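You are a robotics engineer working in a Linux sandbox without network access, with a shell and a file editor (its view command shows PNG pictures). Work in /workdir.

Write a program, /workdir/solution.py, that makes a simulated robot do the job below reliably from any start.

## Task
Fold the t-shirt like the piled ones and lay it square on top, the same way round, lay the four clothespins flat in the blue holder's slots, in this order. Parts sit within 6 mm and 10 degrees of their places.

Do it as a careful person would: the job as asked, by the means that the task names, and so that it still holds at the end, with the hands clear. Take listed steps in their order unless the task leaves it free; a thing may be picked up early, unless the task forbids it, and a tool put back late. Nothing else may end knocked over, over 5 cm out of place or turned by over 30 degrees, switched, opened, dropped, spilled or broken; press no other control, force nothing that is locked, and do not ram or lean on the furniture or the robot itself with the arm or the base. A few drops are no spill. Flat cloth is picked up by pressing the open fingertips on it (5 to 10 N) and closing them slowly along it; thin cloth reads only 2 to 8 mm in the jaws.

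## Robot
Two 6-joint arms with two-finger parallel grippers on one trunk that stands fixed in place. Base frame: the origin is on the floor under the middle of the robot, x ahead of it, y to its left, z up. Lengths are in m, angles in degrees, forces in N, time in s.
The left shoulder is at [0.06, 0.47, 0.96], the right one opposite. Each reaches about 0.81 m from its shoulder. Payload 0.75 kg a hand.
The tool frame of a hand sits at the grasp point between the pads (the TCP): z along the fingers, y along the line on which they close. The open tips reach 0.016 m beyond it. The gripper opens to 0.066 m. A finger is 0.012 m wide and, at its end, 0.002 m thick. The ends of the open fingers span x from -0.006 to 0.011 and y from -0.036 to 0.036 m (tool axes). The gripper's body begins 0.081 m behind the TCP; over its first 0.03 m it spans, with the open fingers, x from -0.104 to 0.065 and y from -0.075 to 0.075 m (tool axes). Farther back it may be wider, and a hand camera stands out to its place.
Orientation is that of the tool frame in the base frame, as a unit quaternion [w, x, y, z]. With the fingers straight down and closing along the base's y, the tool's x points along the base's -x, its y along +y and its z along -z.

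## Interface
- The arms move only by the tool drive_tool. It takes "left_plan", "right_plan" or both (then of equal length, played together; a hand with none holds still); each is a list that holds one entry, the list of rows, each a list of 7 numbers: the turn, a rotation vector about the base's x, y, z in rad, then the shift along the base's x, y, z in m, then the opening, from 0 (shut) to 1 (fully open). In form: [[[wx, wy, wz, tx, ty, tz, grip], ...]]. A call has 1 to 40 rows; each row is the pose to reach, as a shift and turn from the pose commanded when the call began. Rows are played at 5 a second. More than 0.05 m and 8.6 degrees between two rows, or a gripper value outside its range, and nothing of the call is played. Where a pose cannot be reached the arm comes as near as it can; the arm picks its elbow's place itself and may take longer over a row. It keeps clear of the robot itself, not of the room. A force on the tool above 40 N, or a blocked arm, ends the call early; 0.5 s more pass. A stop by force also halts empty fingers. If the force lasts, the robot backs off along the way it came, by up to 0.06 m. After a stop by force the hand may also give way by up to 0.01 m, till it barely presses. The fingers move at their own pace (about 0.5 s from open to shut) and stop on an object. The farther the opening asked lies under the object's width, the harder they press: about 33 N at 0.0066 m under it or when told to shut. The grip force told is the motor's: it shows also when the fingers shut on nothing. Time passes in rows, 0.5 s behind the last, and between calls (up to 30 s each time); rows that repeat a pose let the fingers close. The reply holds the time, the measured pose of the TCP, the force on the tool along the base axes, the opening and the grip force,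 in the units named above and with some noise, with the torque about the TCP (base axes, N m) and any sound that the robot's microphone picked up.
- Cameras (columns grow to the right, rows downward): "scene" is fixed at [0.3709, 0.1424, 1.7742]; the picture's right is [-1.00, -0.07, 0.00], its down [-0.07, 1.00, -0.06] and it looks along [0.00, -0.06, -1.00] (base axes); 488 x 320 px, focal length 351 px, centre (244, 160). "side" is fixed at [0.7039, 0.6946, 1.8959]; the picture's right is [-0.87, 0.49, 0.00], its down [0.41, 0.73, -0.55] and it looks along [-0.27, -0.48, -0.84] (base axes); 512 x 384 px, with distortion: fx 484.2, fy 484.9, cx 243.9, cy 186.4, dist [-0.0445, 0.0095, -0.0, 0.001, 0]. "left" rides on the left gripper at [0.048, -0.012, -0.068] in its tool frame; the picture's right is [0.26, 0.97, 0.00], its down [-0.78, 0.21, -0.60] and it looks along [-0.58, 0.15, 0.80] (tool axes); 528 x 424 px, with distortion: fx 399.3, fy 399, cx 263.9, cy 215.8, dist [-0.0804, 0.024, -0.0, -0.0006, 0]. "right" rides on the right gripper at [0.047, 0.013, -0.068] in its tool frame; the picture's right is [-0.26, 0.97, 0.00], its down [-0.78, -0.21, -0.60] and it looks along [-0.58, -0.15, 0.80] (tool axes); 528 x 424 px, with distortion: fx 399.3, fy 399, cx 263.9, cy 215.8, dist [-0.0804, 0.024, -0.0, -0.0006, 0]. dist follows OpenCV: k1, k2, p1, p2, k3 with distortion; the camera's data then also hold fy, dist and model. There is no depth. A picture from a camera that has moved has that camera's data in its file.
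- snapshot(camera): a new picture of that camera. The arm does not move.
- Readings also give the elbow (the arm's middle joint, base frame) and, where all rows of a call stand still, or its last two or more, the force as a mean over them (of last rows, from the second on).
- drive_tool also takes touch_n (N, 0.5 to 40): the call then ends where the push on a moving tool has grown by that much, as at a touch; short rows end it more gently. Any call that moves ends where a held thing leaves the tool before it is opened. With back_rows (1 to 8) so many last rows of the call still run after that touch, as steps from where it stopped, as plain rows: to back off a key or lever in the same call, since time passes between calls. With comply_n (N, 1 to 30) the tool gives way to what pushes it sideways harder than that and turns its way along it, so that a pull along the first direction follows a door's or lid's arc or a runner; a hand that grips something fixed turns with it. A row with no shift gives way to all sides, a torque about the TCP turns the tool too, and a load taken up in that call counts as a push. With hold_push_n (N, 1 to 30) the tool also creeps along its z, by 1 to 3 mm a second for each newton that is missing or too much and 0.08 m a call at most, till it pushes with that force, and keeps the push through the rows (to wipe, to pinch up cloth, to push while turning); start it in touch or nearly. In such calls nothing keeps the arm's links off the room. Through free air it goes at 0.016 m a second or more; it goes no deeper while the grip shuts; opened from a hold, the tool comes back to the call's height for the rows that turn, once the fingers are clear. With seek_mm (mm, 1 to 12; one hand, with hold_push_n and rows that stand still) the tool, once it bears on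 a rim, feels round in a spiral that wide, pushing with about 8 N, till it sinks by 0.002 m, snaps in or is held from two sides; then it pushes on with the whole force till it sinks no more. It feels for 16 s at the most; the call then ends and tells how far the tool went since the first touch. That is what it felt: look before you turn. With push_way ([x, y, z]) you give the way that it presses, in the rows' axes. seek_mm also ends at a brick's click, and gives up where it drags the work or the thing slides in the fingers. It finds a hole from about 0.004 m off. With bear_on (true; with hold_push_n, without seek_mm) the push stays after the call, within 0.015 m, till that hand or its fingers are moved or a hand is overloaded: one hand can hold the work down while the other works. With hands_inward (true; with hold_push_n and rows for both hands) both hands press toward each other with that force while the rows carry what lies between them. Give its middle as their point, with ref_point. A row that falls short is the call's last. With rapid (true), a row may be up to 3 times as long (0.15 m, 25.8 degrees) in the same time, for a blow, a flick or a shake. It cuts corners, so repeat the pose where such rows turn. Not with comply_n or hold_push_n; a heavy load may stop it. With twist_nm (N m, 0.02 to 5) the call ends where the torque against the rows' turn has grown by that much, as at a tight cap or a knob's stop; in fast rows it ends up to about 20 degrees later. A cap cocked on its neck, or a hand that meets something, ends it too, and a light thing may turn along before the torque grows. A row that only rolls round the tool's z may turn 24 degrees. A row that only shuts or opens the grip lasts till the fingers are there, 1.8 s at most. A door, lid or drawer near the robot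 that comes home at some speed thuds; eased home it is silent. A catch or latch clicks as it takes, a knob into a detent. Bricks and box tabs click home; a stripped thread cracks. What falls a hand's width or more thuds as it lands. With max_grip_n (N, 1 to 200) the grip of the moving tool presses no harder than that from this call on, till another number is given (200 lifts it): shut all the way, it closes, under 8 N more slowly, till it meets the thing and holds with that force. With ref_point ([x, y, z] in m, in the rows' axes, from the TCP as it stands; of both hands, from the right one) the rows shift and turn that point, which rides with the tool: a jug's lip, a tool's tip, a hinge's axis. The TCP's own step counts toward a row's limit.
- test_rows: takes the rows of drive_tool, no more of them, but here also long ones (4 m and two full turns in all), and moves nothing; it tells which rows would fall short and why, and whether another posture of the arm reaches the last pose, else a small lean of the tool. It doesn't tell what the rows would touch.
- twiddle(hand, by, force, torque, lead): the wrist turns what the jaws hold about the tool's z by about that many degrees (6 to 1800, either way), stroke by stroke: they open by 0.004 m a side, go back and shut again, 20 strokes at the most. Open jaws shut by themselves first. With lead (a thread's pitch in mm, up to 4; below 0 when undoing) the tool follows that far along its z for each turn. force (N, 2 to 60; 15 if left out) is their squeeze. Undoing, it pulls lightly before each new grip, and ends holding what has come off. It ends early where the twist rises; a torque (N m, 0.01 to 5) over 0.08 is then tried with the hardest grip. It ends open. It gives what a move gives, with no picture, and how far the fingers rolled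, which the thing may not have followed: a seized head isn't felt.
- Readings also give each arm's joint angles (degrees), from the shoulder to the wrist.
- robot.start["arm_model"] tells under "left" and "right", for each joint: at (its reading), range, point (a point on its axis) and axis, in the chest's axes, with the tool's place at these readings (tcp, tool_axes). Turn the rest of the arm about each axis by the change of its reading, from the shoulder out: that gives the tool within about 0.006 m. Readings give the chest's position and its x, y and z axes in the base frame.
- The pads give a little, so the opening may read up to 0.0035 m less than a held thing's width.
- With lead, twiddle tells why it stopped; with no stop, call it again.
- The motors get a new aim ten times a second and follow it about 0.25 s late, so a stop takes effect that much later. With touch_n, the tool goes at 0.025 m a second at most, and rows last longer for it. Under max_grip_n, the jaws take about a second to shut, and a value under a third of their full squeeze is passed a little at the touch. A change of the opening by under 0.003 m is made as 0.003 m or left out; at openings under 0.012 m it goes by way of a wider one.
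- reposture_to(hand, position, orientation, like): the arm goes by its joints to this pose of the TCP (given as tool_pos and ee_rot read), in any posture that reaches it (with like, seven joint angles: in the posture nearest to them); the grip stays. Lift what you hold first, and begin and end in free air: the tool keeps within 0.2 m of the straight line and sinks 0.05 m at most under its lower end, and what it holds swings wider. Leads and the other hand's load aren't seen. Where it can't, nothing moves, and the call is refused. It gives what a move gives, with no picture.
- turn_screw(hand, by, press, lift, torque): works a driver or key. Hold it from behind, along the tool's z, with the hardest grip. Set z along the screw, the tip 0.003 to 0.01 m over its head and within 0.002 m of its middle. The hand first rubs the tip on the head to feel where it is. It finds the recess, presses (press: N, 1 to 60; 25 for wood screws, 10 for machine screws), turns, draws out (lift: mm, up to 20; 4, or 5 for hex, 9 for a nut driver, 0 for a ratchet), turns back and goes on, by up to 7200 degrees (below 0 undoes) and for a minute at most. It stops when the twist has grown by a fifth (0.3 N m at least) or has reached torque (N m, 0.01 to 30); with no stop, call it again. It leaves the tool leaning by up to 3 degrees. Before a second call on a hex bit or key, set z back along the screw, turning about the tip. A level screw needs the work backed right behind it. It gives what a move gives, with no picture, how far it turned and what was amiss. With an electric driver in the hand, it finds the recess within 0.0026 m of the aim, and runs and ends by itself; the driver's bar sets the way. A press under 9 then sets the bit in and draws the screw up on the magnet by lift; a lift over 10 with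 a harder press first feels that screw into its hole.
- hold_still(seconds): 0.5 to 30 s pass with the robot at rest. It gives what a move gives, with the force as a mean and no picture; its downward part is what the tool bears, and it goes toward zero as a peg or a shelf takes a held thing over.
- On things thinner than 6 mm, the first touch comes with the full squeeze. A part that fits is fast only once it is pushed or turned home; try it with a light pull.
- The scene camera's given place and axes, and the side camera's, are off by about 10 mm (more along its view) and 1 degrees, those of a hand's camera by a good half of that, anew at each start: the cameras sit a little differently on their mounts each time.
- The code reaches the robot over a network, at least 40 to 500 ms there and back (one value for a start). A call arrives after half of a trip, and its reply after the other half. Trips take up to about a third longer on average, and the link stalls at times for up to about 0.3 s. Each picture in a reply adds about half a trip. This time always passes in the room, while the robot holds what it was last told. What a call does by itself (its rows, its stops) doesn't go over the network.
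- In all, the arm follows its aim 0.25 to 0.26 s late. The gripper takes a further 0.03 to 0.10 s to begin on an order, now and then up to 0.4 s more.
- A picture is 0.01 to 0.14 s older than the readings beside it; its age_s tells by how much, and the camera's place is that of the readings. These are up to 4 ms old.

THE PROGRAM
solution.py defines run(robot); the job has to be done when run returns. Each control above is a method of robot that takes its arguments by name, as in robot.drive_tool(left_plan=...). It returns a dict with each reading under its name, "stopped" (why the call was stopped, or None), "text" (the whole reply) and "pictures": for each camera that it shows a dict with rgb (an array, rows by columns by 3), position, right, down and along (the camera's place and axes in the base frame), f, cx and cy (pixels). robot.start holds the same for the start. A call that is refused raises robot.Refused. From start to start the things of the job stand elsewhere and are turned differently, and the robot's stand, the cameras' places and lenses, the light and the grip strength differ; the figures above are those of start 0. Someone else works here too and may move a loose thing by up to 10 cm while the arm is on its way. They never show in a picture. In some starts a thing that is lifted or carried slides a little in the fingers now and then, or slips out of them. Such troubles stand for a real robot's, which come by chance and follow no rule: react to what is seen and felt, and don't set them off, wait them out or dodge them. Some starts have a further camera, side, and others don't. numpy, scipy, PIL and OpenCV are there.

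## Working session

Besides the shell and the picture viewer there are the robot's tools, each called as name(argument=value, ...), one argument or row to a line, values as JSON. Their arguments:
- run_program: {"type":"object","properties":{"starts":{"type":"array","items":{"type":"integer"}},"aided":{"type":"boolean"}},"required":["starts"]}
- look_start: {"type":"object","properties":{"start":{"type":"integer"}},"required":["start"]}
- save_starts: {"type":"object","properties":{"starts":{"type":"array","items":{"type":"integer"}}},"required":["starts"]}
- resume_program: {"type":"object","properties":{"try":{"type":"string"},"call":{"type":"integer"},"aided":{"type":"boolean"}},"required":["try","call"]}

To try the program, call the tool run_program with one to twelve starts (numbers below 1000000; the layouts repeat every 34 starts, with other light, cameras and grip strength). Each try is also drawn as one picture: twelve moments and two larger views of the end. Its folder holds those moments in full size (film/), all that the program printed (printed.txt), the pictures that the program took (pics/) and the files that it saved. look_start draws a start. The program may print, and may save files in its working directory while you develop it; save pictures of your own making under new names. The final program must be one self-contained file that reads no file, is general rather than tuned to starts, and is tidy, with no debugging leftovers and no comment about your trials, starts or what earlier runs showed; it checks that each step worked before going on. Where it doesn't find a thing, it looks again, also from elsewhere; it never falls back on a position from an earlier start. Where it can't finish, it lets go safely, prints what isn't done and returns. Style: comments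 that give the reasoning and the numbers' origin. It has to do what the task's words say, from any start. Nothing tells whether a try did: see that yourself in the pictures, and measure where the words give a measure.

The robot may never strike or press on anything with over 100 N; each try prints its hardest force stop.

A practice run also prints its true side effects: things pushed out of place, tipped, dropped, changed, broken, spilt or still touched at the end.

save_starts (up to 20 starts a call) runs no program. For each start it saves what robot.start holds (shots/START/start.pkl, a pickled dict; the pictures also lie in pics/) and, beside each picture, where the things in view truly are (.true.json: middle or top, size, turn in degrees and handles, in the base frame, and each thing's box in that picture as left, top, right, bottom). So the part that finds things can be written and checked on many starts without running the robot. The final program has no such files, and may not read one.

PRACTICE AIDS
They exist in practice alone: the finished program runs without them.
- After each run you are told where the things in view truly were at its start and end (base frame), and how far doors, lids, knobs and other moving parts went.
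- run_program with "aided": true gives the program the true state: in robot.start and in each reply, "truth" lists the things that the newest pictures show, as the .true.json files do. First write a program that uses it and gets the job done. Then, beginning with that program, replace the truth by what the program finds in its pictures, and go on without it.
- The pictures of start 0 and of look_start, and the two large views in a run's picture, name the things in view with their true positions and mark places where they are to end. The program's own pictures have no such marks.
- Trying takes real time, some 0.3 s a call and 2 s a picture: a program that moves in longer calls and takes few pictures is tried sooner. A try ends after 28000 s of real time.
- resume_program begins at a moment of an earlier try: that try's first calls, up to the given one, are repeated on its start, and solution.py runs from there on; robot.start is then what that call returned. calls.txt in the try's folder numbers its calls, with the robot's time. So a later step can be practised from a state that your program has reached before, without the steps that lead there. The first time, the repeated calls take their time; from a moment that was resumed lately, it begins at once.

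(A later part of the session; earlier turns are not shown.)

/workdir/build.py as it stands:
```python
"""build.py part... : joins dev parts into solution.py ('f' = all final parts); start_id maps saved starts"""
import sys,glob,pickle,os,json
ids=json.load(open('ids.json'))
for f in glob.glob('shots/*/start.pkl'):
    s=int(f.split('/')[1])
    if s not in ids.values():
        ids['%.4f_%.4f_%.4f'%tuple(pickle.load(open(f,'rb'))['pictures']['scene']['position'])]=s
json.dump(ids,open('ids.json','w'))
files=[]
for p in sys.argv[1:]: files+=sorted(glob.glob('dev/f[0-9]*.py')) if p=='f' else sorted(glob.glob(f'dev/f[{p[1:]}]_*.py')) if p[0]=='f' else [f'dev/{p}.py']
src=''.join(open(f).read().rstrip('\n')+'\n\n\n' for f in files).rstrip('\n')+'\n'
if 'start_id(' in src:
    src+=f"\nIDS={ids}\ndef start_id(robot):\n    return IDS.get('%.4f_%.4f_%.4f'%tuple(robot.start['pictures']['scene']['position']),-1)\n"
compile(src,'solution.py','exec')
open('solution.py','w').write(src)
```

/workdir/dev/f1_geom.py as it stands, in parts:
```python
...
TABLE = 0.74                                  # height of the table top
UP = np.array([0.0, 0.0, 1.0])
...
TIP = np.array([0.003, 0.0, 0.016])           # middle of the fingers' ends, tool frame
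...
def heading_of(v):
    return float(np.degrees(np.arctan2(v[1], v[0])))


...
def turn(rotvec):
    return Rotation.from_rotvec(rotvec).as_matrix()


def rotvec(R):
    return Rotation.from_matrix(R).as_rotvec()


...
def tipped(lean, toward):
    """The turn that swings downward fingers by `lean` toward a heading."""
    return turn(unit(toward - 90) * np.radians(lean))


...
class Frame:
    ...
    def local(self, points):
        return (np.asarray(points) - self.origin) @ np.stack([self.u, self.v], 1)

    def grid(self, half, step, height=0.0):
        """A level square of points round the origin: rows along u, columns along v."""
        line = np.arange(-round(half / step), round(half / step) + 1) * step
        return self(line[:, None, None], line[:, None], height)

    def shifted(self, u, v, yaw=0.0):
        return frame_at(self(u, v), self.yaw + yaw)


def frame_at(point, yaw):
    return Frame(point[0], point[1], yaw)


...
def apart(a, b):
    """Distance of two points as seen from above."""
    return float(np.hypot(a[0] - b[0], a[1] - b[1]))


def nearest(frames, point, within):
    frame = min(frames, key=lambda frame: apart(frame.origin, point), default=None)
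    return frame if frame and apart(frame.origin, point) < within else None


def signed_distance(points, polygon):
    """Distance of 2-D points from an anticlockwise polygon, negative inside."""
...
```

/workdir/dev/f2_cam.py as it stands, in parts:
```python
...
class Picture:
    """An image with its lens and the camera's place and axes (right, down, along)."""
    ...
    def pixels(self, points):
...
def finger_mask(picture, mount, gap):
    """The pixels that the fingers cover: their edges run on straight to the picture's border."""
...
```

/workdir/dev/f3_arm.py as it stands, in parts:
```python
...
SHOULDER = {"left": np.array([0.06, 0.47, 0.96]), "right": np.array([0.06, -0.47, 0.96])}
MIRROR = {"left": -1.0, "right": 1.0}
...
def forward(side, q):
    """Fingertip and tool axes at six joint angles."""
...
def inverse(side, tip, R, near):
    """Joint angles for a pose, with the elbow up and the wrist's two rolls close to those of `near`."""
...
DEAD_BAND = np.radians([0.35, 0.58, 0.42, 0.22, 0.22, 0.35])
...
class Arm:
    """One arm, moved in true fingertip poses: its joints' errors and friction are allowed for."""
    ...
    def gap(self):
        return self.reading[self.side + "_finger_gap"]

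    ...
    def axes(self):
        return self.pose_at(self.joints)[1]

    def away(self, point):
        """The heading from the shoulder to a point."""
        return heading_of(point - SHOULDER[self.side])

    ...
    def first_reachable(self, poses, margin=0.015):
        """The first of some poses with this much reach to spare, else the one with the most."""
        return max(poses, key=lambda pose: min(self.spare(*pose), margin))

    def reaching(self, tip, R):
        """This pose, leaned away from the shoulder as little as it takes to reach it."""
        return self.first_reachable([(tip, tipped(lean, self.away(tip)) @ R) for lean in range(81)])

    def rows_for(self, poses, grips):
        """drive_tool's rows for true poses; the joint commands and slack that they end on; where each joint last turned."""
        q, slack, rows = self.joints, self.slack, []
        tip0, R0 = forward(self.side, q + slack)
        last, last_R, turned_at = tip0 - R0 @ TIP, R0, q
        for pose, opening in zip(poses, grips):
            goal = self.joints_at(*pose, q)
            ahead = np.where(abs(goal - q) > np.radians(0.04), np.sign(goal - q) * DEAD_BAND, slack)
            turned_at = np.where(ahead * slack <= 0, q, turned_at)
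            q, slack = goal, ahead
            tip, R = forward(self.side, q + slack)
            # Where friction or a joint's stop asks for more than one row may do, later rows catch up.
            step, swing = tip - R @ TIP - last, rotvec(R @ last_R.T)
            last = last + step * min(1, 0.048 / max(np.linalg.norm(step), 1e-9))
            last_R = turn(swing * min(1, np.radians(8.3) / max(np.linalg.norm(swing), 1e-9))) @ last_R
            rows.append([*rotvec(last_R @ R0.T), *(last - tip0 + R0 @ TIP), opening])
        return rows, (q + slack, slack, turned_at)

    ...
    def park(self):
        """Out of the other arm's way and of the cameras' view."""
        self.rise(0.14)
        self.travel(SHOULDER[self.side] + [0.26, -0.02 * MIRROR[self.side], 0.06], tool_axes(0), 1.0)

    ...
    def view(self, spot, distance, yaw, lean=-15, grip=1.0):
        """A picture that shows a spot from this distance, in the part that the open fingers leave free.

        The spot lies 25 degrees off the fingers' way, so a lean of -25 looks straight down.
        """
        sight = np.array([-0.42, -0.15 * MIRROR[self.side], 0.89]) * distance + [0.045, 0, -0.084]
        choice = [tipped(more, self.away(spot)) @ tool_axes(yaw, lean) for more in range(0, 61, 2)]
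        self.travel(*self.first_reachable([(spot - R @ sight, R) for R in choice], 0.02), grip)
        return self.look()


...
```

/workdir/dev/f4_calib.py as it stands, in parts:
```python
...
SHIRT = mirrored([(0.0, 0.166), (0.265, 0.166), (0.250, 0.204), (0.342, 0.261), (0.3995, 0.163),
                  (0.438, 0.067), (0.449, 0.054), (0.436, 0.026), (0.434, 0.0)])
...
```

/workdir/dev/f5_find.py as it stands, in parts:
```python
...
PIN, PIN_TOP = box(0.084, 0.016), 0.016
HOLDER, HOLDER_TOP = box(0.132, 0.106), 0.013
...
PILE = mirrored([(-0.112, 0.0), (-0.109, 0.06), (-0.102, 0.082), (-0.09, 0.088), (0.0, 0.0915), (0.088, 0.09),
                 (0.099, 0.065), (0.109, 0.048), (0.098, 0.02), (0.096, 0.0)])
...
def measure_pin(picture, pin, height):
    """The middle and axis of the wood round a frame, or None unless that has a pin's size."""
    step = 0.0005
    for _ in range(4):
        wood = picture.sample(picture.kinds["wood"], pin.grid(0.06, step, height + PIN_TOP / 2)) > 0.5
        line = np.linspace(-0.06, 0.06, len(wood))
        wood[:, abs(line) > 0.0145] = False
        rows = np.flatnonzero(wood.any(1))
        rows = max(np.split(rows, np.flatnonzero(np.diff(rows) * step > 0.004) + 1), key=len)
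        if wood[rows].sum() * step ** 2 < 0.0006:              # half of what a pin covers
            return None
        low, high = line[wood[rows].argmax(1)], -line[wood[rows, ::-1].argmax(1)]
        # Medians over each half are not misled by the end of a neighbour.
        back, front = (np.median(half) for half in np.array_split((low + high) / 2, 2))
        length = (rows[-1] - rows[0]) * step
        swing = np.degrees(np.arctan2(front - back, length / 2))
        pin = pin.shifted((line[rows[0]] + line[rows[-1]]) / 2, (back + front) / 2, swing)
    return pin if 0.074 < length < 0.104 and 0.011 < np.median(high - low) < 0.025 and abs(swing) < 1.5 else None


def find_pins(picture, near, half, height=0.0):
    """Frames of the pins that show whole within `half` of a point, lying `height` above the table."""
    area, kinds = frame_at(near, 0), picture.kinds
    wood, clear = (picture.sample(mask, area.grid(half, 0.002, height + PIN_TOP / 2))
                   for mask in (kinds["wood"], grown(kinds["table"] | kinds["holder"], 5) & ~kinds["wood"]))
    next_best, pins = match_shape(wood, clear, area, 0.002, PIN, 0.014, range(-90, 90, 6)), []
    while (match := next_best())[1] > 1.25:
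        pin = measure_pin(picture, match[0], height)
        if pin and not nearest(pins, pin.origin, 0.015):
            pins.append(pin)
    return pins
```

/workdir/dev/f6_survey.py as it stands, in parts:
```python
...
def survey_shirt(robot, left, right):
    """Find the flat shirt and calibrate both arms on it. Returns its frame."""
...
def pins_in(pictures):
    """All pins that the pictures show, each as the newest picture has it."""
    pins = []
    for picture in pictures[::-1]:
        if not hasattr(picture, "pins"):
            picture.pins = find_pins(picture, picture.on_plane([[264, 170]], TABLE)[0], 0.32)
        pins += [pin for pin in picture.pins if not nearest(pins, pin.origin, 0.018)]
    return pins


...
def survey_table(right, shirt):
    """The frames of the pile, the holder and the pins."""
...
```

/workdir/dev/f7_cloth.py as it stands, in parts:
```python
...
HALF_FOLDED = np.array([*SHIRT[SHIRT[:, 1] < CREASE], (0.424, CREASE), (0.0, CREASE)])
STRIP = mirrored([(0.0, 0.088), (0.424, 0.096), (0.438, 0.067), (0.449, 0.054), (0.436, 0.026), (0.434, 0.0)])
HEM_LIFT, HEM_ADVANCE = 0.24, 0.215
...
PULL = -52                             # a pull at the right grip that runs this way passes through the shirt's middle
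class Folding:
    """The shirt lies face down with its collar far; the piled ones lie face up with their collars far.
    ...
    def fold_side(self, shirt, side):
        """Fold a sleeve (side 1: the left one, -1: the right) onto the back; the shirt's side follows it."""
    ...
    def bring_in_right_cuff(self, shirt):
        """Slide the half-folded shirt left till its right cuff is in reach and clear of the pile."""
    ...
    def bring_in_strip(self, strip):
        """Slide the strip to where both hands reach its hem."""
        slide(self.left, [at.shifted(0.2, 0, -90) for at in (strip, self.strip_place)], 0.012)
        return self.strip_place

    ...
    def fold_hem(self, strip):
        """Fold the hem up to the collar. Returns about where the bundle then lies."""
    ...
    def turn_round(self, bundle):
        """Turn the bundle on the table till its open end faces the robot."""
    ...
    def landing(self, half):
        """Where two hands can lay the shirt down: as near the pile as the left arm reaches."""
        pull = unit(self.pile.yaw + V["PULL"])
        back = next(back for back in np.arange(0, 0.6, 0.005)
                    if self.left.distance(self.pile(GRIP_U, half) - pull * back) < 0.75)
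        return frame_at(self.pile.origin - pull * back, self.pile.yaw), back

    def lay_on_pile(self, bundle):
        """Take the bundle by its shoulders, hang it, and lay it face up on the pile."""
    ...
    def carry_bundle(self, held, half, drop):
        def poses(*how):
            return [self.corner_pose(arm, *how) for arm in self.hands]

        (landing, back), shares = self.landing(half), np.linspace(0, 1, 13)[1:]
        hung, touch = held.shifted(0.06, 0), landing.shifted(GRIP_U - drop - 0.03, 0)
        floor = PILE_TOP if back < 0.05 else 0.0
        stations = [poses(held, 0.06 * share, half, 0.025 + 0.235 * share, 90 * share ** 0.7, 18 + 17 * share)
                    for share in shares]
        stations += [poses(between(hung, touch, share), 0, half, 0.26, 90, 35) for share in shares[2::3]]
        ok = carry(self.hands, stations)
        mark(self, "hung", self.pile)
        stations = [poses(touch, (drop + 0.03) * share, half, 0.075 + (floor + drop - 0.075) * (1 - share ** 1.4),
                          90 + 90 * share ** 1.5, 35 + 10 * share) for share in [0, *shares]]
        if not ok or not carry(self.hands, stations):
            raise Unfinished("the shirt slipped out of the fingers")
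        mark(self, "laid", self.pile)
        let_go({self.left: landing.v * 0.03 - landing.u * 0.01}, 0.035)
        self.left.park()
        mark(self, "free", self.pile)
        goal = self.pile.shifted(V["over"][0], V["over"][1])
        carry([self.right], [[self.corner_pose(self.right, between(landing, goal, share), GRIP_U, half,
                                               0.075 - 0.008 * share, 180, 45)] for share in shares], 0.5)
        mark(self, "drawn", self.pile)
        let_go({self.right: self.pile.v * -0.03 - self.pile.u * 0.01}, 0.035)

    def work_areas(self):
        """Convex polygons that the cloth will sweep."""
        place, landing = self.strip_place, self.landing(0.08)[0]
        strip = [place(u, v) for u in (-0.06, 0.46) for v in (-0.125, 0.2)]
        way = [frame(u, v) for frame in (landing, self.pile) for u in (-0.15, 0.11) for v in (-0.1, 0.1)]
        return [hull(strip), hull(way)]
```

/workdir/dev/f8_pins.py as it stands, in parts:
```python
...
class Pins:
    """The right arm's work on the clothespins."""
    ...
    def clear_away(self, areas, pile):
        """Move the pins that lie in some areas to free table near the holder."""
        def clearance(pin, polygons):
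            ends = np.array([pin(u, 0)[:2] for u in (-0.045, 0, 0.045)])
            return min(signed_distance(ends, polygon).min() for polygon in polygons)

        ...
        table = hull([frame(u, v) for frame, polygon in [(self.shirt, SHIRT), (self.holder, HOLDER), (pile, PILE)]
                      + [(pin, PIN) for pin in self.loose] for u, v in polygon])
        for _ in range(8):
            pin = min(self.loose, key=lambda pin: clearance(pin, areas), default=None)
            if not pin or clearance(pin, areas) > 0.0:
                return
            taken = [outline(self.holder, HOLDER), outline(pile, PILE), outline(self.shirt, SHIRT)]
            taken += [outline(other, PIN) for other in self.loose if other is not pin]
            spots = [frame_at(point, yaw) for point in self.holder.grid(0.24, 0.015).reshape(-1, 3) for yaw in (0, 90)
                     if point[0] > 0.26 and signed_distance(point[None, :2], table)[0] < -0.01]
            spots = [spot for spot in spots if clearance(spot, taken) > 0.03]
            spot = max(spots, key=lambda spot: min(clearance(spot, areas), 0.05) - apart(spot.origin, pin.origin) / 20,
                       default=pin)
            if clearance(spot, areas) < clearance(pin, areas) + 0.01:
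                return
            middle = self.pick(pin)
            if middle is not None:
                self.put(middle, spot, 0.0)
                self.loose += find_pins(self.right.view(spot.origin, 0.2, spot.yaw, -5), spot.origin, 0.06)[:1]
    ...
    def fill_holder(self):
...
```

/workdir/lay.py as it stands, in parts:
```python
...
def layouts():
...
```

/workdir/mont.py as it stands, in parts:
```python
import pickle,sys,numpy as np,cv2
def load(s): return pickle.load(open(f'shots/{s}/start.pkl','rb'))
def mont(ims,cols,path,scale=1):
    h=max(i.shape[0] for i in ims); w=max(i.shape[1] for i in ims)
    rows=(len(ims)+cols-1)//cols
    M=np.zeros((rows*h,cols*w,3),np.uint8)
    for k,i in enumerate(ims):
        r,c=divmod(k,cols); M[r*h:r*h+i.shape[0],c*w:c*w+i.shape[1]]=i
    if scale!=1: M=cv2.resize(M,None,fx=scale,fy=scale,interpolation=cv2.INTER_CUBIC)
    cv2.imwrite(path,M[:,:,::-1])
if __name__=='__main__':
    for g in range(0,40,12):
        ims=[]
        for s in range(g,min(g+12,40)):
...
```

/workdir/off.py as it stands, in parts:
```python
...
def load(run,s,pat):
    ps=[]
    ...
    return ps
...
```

```bash
cd /workdir && cat > mock.py <<'EOF'
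"""mock.py layouts.. : runs the final parts on an ideal robot with flat drawn things; reports joint limits and clearances"""
import sys,glob,pickle,traceback,os
for f in sorted(glob.glob('dev/f[1-8]*.py')): exec(open(f).read())
import lay
np.set_printoptions(suppress=True,linewidth=170,precision=3,legacy='1.25')
V=dict(du=0.042, pull=0.002, sweep=0.015, power=1.4, PULL=-52, over=(0.0, -0.008))
def mark(*a): pass
ST=pickle.load(open('shots/0/start.pkl','rb'))
BODY=np.array([[x,y,z] for x in(-.104,.065) for y in(-.075,.075) for z in(-.081,-.111)])-TIP
class Mock:
    def __init__(s,l):
        s.start=ST; s.q={k:np.radians(ST[k+'_joint angles'])[[0,1,3,4,5,6]] for k in SHOULDER}; s.cmd={k:forward(k,s.q[k]) for k in SHOULDER}
        s.gap={k:.066 for k in SHOULDER}; s.cloth=(l['S'],SHIRT); s.pile=l['P']; s.holder=frame_at(l['holder'][0]['centre'],l['holder'][0]['yaw'])
        s.pins=[frame_at(t['centre'],t['yaw']) for t in l['pins']]; s.held=None; s.stage='C'; s.worst={}; s.calls=s.pics=s.rows=0
        s.mount={}
        for k in SHOULDER:
            p=Picture(ST['pictures'][k]); w,x,y,z=ST[k+'_ee_rot']; R=Rotation.from_quat([x,y,z,w]).as_matrix(); s.mount[k]=R.T@(p.place-ST[k+'_tool_pos']),R.T@p.axes
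    def note(s,key,v):
        k=(s.stage,key); s.worst[k]=max(s.worst.get(k,-9e9),v)
    def read(s):
        r={'stopped':None,'text':'','clock':0}
        for k,q in s.q.items():
            t,R=forward(k,q); x,y,z,w=Rotation.from_matrix(R).as_quat()
            r.update({k+'_tool_pos':t-R@TIP,k+'_ee_rot':[w,x,y,z],k+'_finger_gap':s.gap[k],k+'_contact_force':[0,0,0],k+'_joint angles':np.degrees(np.insert(q,2,0))})
        return r
    def drive_tool(s,left_plan=None,right_plan=None,**o):
        s.calls+=1; plans={k:np.array(p[0]) for k,p in(('left',left_plan),('right',right_plan)) if p}; n=len(next(iter(plans.values()))); assert n<=40; s.rows+=n; c0=dict(s.cmd)
        for i in range(n):
            for k,rows in plans.items():
                row=rows[i]; prev=rows[i-1] if i else np.zeros(7); assert 0<=row[6]<=1,row
                assert np.linalg.norm(row[3:6]-prev[3:6])<=.05 and np.degrees(np.linalg.norm(rotvec(turn(row[:3])@turn(prev[:3]).T)))<=8.6
                t0,R0=c0[k]; R=turn(row[:3])@R0; t=t0-R0@TIP+row[3:6]+R@TIP; s.cmd[k]=t,R
                g=inverse(k,t,R,s.q[k]); q=np.clip(s.q[k],g-DEAD_BAND,g+DEAD_BAND); step=np.degrees(abs(q-s.q[k]).max()); s.q[k]=q; d=np.degrees(q); t,R=forward(k,q); K=k[0]
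                if abs(d[5])>170: s.note(K+'J7',abs(d[5]))
                if d[1]>70: s.note(K+'J2',d[1])
                if abs(d[3])>150: s.note(K+'J5',abs(d[3]))
                if abs(d[4])>110: s.note(K+'J6',abs(d[4]))
                if step>22: s.note(K+'step',step)
                if np.linalg.norm(t-s.cmd[k][0])>.02: s.note(K+'short',np.linalg.norm(t-s.cmd[k][0])*1000)
                B=t+BODY@R.T; low=B[:,2].min()-TABLE
                if low<.015: s.note(K+'low',-low*1000)
                if t[0]<.255 and t[2]<.9: s.note(K+'near',-t[0]*1000)
                if row[6]<.02 and s.gap[k]>.02 or (row[6]<.02 and s.gap[k]>0.0136):
                    p=nearest(s.pins,t,.012) if k=='right' and t[2]<.76 else None
                    if p: s.held=p; s.pins.remove(p); s.rel=(R.T@(p.origin-t),R.T@p.u); s.gap[k]=.0135
                    else: s.gap[k]=.004
                elif row[6]>=.02:
                    s.gap[k]=row[6]*.066
                    if k=='right' and s.held: s.pins.append(frame_at(t+R@s.rel[0],heading_of(R@s.rel[1]))); s.held=None
            (tl,Rl),(tr,Rr)=(forward(k,s.q[k]) for k in('left','right'))
            if np.linalg.norm(tl-tr)<.35:
                G=np.array([[x,y,z] for x in np.linspace(-.104,.065,6) for y in np.linspace(-.075,.075,6) for z in(-.081,-.111)])-TIP
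                dd=np.linalg.norm((tl+G@Rl.T)[:,None]-(tr+G@Rr.T),axis=-1).min()
                if dd<.03: s.note('hands',-dd*1000)
        return s.read()
    def snapshot(s,camera):
        s.pics+=1; d=dict(ST['pictures'][camera])
        if camera!='scene':
            t,R=forward(camera,s.q[camera]); A=R@s.mount[camera][1]; d.update(position=t+R@(s.mount[camera][0]-TIP),right=A[:,0],down=A[:,1],along=A[:,2])
        p=Picture(d); im=np.zeros_like(p.rgb)+np.uint8([190,190,140])
        def draw(F,P,h,c):
            pts=np.concatenate([np.linspace(a,b,12) for a,b in zip(P,np.roll(P,-1,0))]); W=F(pts[:,:1],pts[:,1:],h)
            if ((W-p.place)@p.axes[:,2]).min()>.02: cv2.fillPoly(im,[(p.pixels(W)*16).astype(np.int32)],c,cv2.LINE_AA,4)
        draw(*s.cloth,.003,(200,110,40)); draw(s.pile,PILE,.03,(200,110,40))
        for h in(.001,.013): draw(s.holder,HOLDER,h,(40,70,140))
        for q in s.pins: draw(q,PIN,.008 if apart(q.origin,s.holder.origin)>.07 else .014,(190,155,90))
        if camera!='scene':
            m=cv2.erode(finger_mask(p,s.mount[camera],s.gap[camera]).astype(np.uint8),np.ones((9,9),np.uint8)); im[m>0]=20
        d['rgb']=im; s.last=im; return {**s.read(),'pictures':{camera:d}}
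def after(cls,name,fn):
    f=getattr(cls,name)
    def g(self,*a):
        r=f(self,*a); fn(self,*a); return r
    setattr(cls,name,g)
after(Folding,'lay_over',lambda self,e,p,side: setattr(M,'cloth',(M.cloth[0],HALF_FOLDED if side>0 else STRIP)))
_slide=slide
def slide(arm,st,th):
    _slide(arm,st,th); F,P=M.cloth; M.cloth=st[-1].shifted(*st[0].local(F.origin),F.yaw-st[0].yaw),P
after(Folding,'carry_hem',lambda self,h,top,half: setattr(M,'cloth',(top.shifted(HEM_ADVANCE-.08,0),PILE)))
after(Folding,'carry_bundle',lambda self,*a: setattr(M,'cloth',(M.pile,PILE)))
LL=lay.layouts()
for k in map(int,sys.argv[1:]) if sys.argv[1:] else range(34):
    l=LL[k]
    if l['P'] is None or len(l['pins'])<4 or not l['holder']: print(k,'incomplete'); continue
    M=Mock(l); rd=M.read(); L,R=Arm(M,'left',rd),Arm(M,'right',rd); info=[]
    try:
        if os.environ.get('FULL'):
            S=survey_shirt(M,L,R); M.stage='S'; P,H,pins=survey_table(R,S)
        else:
            L.mount,R.mount=M.mount['left'],M.mount['right']; S,P,H,pins=l['S'],l['P'],M.holder,list(M.pins); R.park(); L.park()
        F,K=Folding(L,R,S,P),Pins(R,S,H,pins); before=list(M.pins)
        M.stage='K'; K.clear_away(F.work_areas(),P); R.park(); info+=['parked',sum(p not in before for p in M.pins),'left in',[round(c*1000) for p in M.pins if (c:=min(signed_distance(np.array([p(u,0)[:2] for u in(-.045,0,.045)]),a).min() for a in F.work_areas()))<0],'y',round(F.strip_place.origin[1],2),'back',round(F.landing(.08)[1],2)]
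        M.stage='L'; F.fold_side(S,1); M.stage='D'; S1=F.bring_in_right_cuff(S); M.stage='R'; F.fold_side(S1,-1)
        M.stage='H'; B=F.fold_hem(F.bring_in_strip(S1)); M.stage='T'; B=F.turn_round(B); M.stage='Y'; F.lay_on_pile(B)
        if os.environ.get('FULL'): M.stage='P'; K.fill_holder(); R.park()
    except Exception as e: info.append(traceback.format_exc()[-500:]); cv2.imwrite('pics/a.png',M.last[...,::-1])
    print(k,*info,M.calls,M.pics,M.rows,{a+':'+b:round(v) for (a,b),v in M.worst.items()},flush=True)
EOF
time FULL=1 python3 mock.py 3; time python3 mock.py 0 7 9 33
```

```text
3 parked 1 left in [] y 0.16 back 0.08 Traceback (most recent call last):
  File "/workdir/mock.py", line 95, in <module>
    if os.environ.get('FULL'): M.stage='P'; K.fill_holder(); R.park()
                                            ~~~~~~~~~~~~~^^
  File "<string>", line 140, in fill_holder
Unfinished: not all clothespins lie in the holder's slots
 292 63 1852 {'C:lJ6': 112, 'L:llow': 19, 'H:rlow': -3, 'Y:hands': -1, 'P:rnear': -234}
0 parked 2 left in [] y 0.17 back 0.02 118 20 846 {'K:rlow': -13, 'L:llow': -2, 'H:rlow': 4, 'Y:hands': -6, 'Y:rJ2': 85}
7 parked 1 left in [] y 0.16 back 0.19 108 18 811 {'L:llow': 31, 'L:lJ2': 79, 'R:llow': -14, 'H:rlow': -3, 'Y:hands': -1, 'Y:rlow': -12, 'Y:rJ2': 86}
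9 parked 2 left in [] y 0.16 back 0.03 118 20 822 {'K:rnear': -236, 'H:rlow': -3, 'Y:hands': -1}
33 parked 1 left in [] y 0.16 back 0.1 108 18 805 {'H:rlow': -3, 'Y:hands': -1, 'Y:lJ2': 71}
real	0m22.383s
user	0m21.977s
sys	0m0.424s

real	0m8.191s
user	0m8.170s
sys	0m0.220s
```

```bash
cd /workdir && cat > t.py <<'EOF'
from off import *
import lay
LL=lay.layouts(); o=[]
for k,l in sorted(LL.items()):
    P,S=l['P'],l['S']
    if P: o.append((round(apart(P(0.066,-0.075),SHOULDER['right']),3),k,round(P.yaw),round(heading_of(P(0.066,-0.075)-SHOULDER['right'])),round(apart(S(0.338,-0.027),SHOULDER['left']),2)))
print(sorted(o)[::-1])
EOF
python3 t.py; grep -h "^down\|^pinch" runs/018_start7/log.txt runs/018_start0/log.txt | cut -c1-150 | head -12
```

```text
[(0.806, 0, 31, 28, 0.64), (0.772, 7, 6, 15, 0.69), (0.763, 19, 23, 20, 0.69), (0.756, 26, 26, 28, 0.58), (0.756, 15, -6, 23, 0.63), (0.739, 31, 1, 19, 0.63), (0.716, 32, -7, 15, 0.65), (0.711, 2, -3, 21, 0.66), (0.704, 8, 10, 14, 0.64), (0.69, 17, 20, 17, 0.61), (0.689, 23, 5, 16, 0.66), (0.689, 21, 1, 20, 0.6), (0.689, 16, 10, 21, 0.6), (0.684, 14, -5, 17, 0.65), (0.684, 13, -5, 25, 0.59), (0.682, 25, 1, 14, 0.64), (0.681, 22, 2, 17, 0.71), (0.676, 3, 17, 18, 0.64), (0.674, 28, -2, 16, 0.64), (0.672, 12, 10, 16, 0.64), (0.649, 10, 17, 20, 0.62), (0.643, 4, 0, 15, 0.68), (0.642, 6, 11, 14, 0.6), (0.634, 33, -15, 22, 0.56), (0.625, 1, -10, 15, 0.66), (0.624, 30, -15, 23, 0.58), (0.62, 5, -5, 19, 0.62), (0.617, 18, -25, 26, 0.54), (0.612, 20, 1, 14, 0.6), (0.606, 27, 1, 25, 0.6), (0.574, 24, 4, 20, 0.59), (0.555, 9, 3, 21, 0.54)]
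pinch t=58.0 w=6312 l tip=[297.7 226.2   5.2] z=[ 0.2  -0.05 -0.98] q=[ 0. 61. 48.  6. 58. 28.] F=[-5.6  1.   8.4] gap=0.0029 gf=4.0 
down t=64.5 w=6354 l tip=[336.8 -17.4  48.8] z=[ 0.95  0.28 -0.16] q=[  37.   69.   58. -104.   55.  115.] F=[-0.3  0.7  8.7] gap=0.0029 gf=2.6 
pinch t=102.0 w=6488 l tip=[ 281.4 -251.3    7.4] z=[ 0.39 -0.13 -0.91] q=[30. 63. 47. -5. 45.  0.] F=[-2.3  0.2  7.1] gap=0.0022 gf=21.7 
down t=108.3 w=6533 l tip=[337.4  28.9  29.4] z=[ 0.37 -0.6  -0.71] q=[-9. 62. 52. 53. 56. -1.] F=[-8.6 -1.2  1.6] gap=0.0019 gf=22.0 
pinch t=161.7 w=6664 r tip=[ 26.8 -45.3   6. ] z=[ 0.34  0.28 -0.9 ] q=[  59.   66.   41.  -11.   51. -118.] F=[-4.1 -7.6  6.4] gap=0.0038 gf=6.6 
pinch t=169.2 w=6716 l tip=[24.7 79.1  6.3] z=[ 0.01 -0.18 -0.98] q=[  30.   34.  104.   17.   37. -158.] F=[-1.9  2.3  6.2] gap=0.0026 gf=3.5 
pinch t=250.7 w=6987 r tip=[ 54.8 -66.    8.2] z=[ 0.05  0.28 -0.96] q=[  59.   63.   43.    7.   61. -116.] F=[-3.4 -6.6  5.8] gap=0.0022 gf=21.9 
pinch t=260.5 w=7049 l tip=[51.1 73.1  7.7] z=[-0.02 -0.25 -0.97] q=[  29.   28.  115.   26.   32. -176.] F=[-3.5  3.6  9.1] gap=0.0042 gf=2.7 
pinch t=52.6 w=6308 l tip=[300.5 231.4   3.7] z=[ 0.24 -0.02 -0.97] q=[-15.  61.  49.   3.  62.  14.] F=[-2.3 -1.   7. ] gap=0.0026 gf=16.5 
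down t=58.4 w=6346 l tip=[336.6 -30.3  22.4] z=[ 0.73  0.53 -0.44] q=[ 26.  65.  60. -84.  58.  59.] F=[0.5 0.  6.5] gap=0.0023 gf=15.0 
pinch t=90.2 w=6458 l tip=[ 305.7 -230.8    4.5] z=[ 0.41 -0.11 -0.9 ] q=[ 28.  62.  49. -10.  49.  -3.] F=[-4.1  3.2  8.1] gap=0.0025 gf=6.4 
down t=94.0 w=6486 l tip=[333.9  30.1  23.1] z=[ 0.35 -0.61 -0.71] q=[-11.  63.  51.  47.  64.  -4.] F=[0.7 0.4 1.6] gap=0.0023 gf=5.8 
```

```bash
cd /workdir && python3 - <<'EOF'
s=open('dev/f3_arm.py').read()
a=s.index('    def reaching('); b=s.index('    def rows_for')
s=s[:a]+'''    def reaching(self, tip, R):
        """This pose, its fingers swung as little as it takes toward the slant that reaches farthest."""
        farthest = tipped(64, self.away(tip)) @ -UP
        axis = np.cross(R[:, 2], farthest)
        swing = axis / max(np.linalg.norm(axis), 1e-9) * np.arctan2(np.linalg.norm(axis), R[:, 2] @ farthest)
        return self.first_reachable([(tip, turn(swing * share) @ R) for share in np.linspace(0, 1, 65)], 0.012)

'''+s[b:]
open('dev/f3_arm.py','w').write(s)
s=open('dev/f7_cloth.py').read()
s=s.replace("90 * share ** 0.7, 18 + 17 * share)","90 * share, min(38, 18 + 50 * share))").replace("half, 0.26, 90, 35)","half, 0.26, 90, 38)").replace("35 + 10 * share) for share in [0","38 + 7 * share) for share in [0")
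open('dev/f7_cloth.py','w').write(s)
s=open('mock.py').read()
s=s.replace("BODY=np.array([[x,y,z] for x in(-.104,.065) for y in(-.075,.075) for z in(-.081,-.111)])-TIP","BODY=np.array([[x,y,z] for x in np.linspace(-.104,.065,9) for y in np.linspace(-.075,.075,7) for z in(-.081,-.111) if abs(x)<.035 or abs(y)<.035])-TIP")
s=s.replace("G=np.array([[x,y,z] for x in np.linspace(-.104,.065,6) for y in np.linspace(-.075,.075,6) for z in(-.081,-.111)])-TIP","G=BODY")
s=s.replace("def mark(*a): pass","def mark(job,tag,F):\n    if tag=='holder' and os.environ.get('DBG'): print([(F.local(p.origin)*1000).round() for p in M.pins],len(job.loose))")
open('mock.py','w').write(s)
EOF
DBG=1 FULL=1 python3 mock.py 3; time python3 mock.py
```

```text
[array([-81., 127.]), array([-121.,   66.]), array([-46., 233.]), array([ 45., 239.])] 4
[array([-81., 127.]), array([-46., 233.]), array([ 45., 239.]), array([-50.,  -0.])] 3
[array([-46., 233.]), array([ 45., 239.]), array([-50.,  -0.]), array([-17.,  -0.])] 2
[array([-46., 233.]), array([ 45., 239.]), array([-50.,  -0.]), array([-17.,  -0.])] 2
[array([-46., 233.]), array([ 45., 239.]), array([-50.,  -0.]), array([-17.,  -0.])] 2
[array([-46., 233.]), array([ 45., 239.]), array([-50.,  -0.]), array([-17.,  -0.])] 2
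[array([-46., 233.]), array([ 45., 239.]), array([-50.,  -0.]), array([-17.,  -0.])] 2
[array([-46., 233.]), array([ 45., 239.]), array([-50.,  -0.]), array([-17.,  -0.])] 2
[array([-46., 233.]), array([ 45., 239.]), array([-50.,  -0.]), array([-17.,  -0.])] 2
[array([-46., 233.]), array([ 45., 239.]), array([-50.,  -0.]), array([-17.,  -0.])] 2
[array([-46., 233.]), array([ 45., 239.]), array([-50.,  -0.]), array([-17.,  -0.])] 2
[array([-46., 233.]), array([ 45., 239.]), array([-50.,  -0.]), array([-17.,  -0.])] 2
[array([-46., 233.]), array([ 45., 239.]), array([-50.,  -0.]), array([-17.,  -0.])] 2
[array([-46., 233.]), array([ 45., 239.]), array([-50.,  -0.]), array([-17.,  -0.])] 2
3 parked 1 left in [] y 0.16 back 0.08 Traceback (most recent call last):
  File "/workdir/mock.py", line 96, in <module>
    if os.environ.get('FULL'): M.stage='P'; K.fill_holder(); R.park()
                                            ~~~~~~~~~~~~~^^
  File "<string>", line 140, in fill_holder
Unfinished: not all clothespins lie in the holder's slots
 292 63 1841 {'C:lJ6': 112, 'P:rnear': -234}
0 parked 2 left in [] y 0.17 back 0.02 118 20 842 {'Y:rstep': 24, 'Y:rJ2': 84}
1 parked 0 left in [-5, -34] y 0.16 back 0.15 91 16 736 {}
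2 parked 2 left in [] y 0.16 back 0.11 124 20 841 {}
3 parked 1 left in [] y 0.16 back 0.08 109 18 810 {}
4 parked 3 left in [-5] y 0.16 back 0.12 140 22 912 {}
5 parked 2 left in [] y 0.16 back 0.09 124 20 852 {'K:rnear': -234}
6 parked 1 left in [] y 0.16 back 0.12 109 18 813 {}
7 parked 1 left in [] y 0.16 back 0.19 108 18 800 {'Y:rstep': 35}
8 parked 1 left in [] y 0.16 back 0.16 109 18 800 {}
9 parked 2 left in [] y 0.16 back 0.03 118 20 817 {'K:rnear': -236}
10 parked 1 left in [] y 0.16 back 0.05 109 18 803 {}
11 incomplete
12 parked 1 left in [] y 0.16 back 0.11 109 18 805 {}
13 parked 2 left in [] y 0.16 back 0.06 117 20 812 {}
14 parked 2 left in [-12] y 0.16 back 0.14 124 20 855 {}
15 parked 2 left in [-4] y 0.16 back 0.13 124 20 861 {}
16 parked 2 left in [] y 0.16 back 0.06 117 20 804 {'K:rnear': -251}
17 parked 0 left in [] y 0.16 back 0.1 92 16 737 {}
18 parked 2 left in [] y 0.16 back 0.08 117 20 815 {'K:rnear': -241}
19 parked 2 left in [] y 0.16 back 0.11 125 20 861 {'Y:rstep': 50}
20 parked 1 left in [-21, -30] y 0.16 back 0.12 109 18 799 {}
21 parked 3 left in [] y 0.16 back 0.1 133 22 832 {}
22 parked 3 left in [-1] y 0.16 back 0.13 156 24 954 {'K:rlow': 10}
23 parked 2 left in [] y 0.16 back 0.14 124 20 850 {}
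24 parked 1 left in [] y 0.16 back 0.04 102 18 771 {}
25 parked 1 left in [] y 0.16 back 0.16 108 18 811 {}
26 parked 3 left in [] y 0.16 back 0.0 134 22 845 {'K:rnear': -251}
27 parked 4 left in [] y 0.16 back 0.02 149 24 927 {'K:rnear': -253}
28 parked 1 left in [-12, -34] y 0.16 back 0.14 108 18 794 {}
29 incomplete
30 parked 1 left in [] y 0.16 back 0.08 101 18 735 {}
31 parked 4 left in [] y 0.16 back 0.14 156 24 953 {}
32 parked 2 left in [-17, -24] y 0.16 back 0.2 124 20 867 {}
33 parked 1 left in [] y 0.16 back 0.1 108 18 796 {}
real	1m4.058s
user	1m2.358s
sys	0m1.996s
```

```bash
cd /workdir && python3 - <<'EOF'
s=open('dev/f8_pins.py').read()
s=s.replace('''        def clearance(pin, polygons):
            ends = np.array([pin(u, 0)[:2] for u in (-0.045, 0, 0.045)])
''','''        def clearance(pin, polygons, half=0.042):
            ends = np.array([pin(u, 0)[:2] for u in (-half, 0, half)])
''')
s=s.replace('''for yaw in (0, 90)
                     if point[0] > 0.26 and signed_distance(point[None, :2], table)[0] < -0.01]
            spots = [spot for spot in spots if clearance(spot, taken) > 0.03]''','''for yaw in (0, 90)
                     if point[0] > 0.26 and signed_distance(point[None, :2], table)[0] < 0]
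            spots = [spot for spot in spots if clearance(spot, taken, 0.026) > 0.026]      # room for the fingers''').replace("grid(0.24, 0.015)","grid(0.24, 0.012)")
open('dev/f8_pins.py','w').write(s)
s=open('mock.py').read()
s=s.replace("print([(F.local(p.origin)*1000).round() for p in M.pins],len(job.loose))","print([(F.local(p.origin)*1000).round() for p in M.pins],len(job.loose)); cv2.imwrite('pics/b.png',M.last[...,::-1])")
s=s.replace("        M.stage='L';","        if os.environ.get('KONLY'): raise Unfinished\n        M.stage='L';").replace("    except Exception as e: info","    except Unfinished as e: info.append(str(e))\n    except Exception as e: info")
open('mock.py','w').write(s)
EOF
DBG=1 FULL=1 python3 mock.py 3 | tail -1; KONLY=1 python3 mock.py 1 4 14 20 22 28 32
```

```text
3 parked 1 left in [] y 0.16 back 0.08 not all clothespins lie in the holder's slots 292 63 1841 {'C:lJ6': 112, 'K:rnear': -240, 'P:rnear': -234}
1 parked 2 left in [] y 0.16 back 0.15  36 4 139 {}
4 parked 3 left in [] y 0.16 back 0.12  52 6 215 {}
14 parked 2 left in [] y 0.16 back 0.14  36 4 147 {}
20 parked 2 left in [] y 0.16 back 0.12  36 4 146 {'K:rnear': -246}
22 parked 3 left in [] y 0.16 back 0.13  52 6 180 {}
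28 parked 1 left in [-12] y 0.16 back 0.14  20 2 89 {}
32 parked 2 left in [] y 0.16 back 0.2  36 4 151 {}
```

View /workdir/pics/b.png

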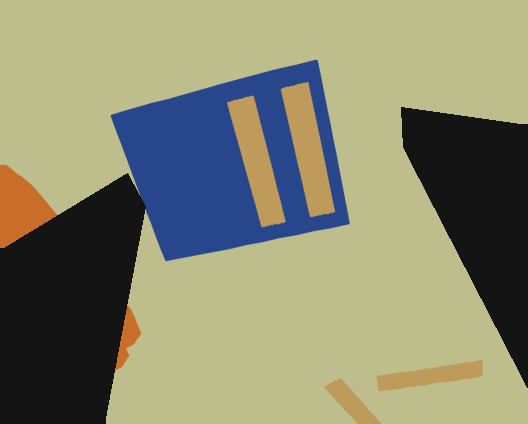

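```bash
cd /workdir && python3 - <<'EOF'
s=open('dev/f3_arm.py').read()
s=s.replace('''        sight = np.array([-0.42, -0.15 * MIRROR[self.side], 0.89]) * distance + [0.045, 0, -0.084]
''','''        camera = self.mount[0] - TIP if self.mount else np.array([0.045, 0.012 * MIRROR[self.side], -0.084])
        sight = camera + ([0.006, 0, 0] - camera) * distance / 0.093       # between the fingertips, just short of them
''')
open('dev/f3_arm.py','w').write(s)
s=open('mock.py').read()
s=s.replace("LL=lay.layouts()","if os.environ.get('DBG'):\n    _ch=Pins.check_holder\n    def ch(self):\n        f,a=_ch(self); print(len(f),[(self.holder.local(p.origin).round(3),round(p.yaw-self.holder.yaw)) for p in a],self.holder.origin-M.holder.origin); return f,a\n    Pins.check_holder=ch\nLL=lay.layouts()")
open('mock.py','w').write(s)
EOF
DBG=1 FULL=1 python3 mock.py 3 | cut -c1-200 | head -12
```

```text
4 [] [0. 0. 0.]
[array([-81., 127.]), array([-121.,   66.]), array([-46., 232.]), array([-96., 204.])] 4
3 [] [0. 0. 0.]
[array([-81., 127.]), array([-46., 232.]), array([-96., 204.]), array([-50.,  -1.])] 3
2 [(array([-0.034, -0.001]), -55)] [0. 0. 0.]
[array([-46., 232.]), array([-96., 204.]), array([-50.,  -1.]), array([-17.,  -1.])] 2
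2 [(array([-0.034, -0.001]), -55)] [0. 0. 0.]
[array([-46., 232.]), array([-96., 204.]), array([-50.,  -1.]), array([-17.,  -1.])] 2
2 [(array([-0.034, -0.001]), -55)] [0. 0. 0.]
[array([-46., 232.]), array([-96., 204.]), array([-50.,  -1.]), array([-17.,  -1.])] 2
2 [(array([-0.034, -0.001]), -55)] [0. 0. 0.]
[array([-46., 232.]), array([-96., 204.]), array([-50.,  -0.]), array([-17.,  -1.])] 2
```

```bash
cd /workdir && python3 - <<'EOF'
s=open('dev/f5_find.py').read()
s=s.replace('''    return pin if 0.074 < length < 0.104 and 0.011 < np.median(high - low) < 0.025 and abs(swing) < 1.5 else None
''','''    straight = np.percentile(abs(low + high) / 2, 65) < 0.0025
    return pin if straight and 0.074 < length < 0.104 and 0.011 < np.median(high - low) < 0.025 else None
''').replace("not nearest(pins, pin.origin, 0.015)","not nearest(pins, pin.origin, 0.018)")
open('dev/f5_find.py','w').write(s)
EOF
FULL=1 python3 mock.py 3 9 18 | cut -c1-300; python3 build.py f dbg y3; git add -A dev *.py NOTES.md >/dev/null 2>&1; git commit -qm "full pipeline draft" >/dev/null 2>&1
```

```text
3 parked 1 left in [] y 0.16 back 0.08 195 44 1255 {'C:lJ6': 112, 'K:rnear': -253, 'P:rnear': -251}
9 parked 2 left in [] y 0.16 back 0.03 204 46 1320 {'C:rnear': -196, 'S:rJ6': 115, 'K:rJ6': 111, 'K:rnear': -241, 'P:rnear': -234}
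18 parked 2 left in [] y 0.16 back 0.08 203 46 1286 {'C:rnear': -208, 'P:rnear': -253}
```

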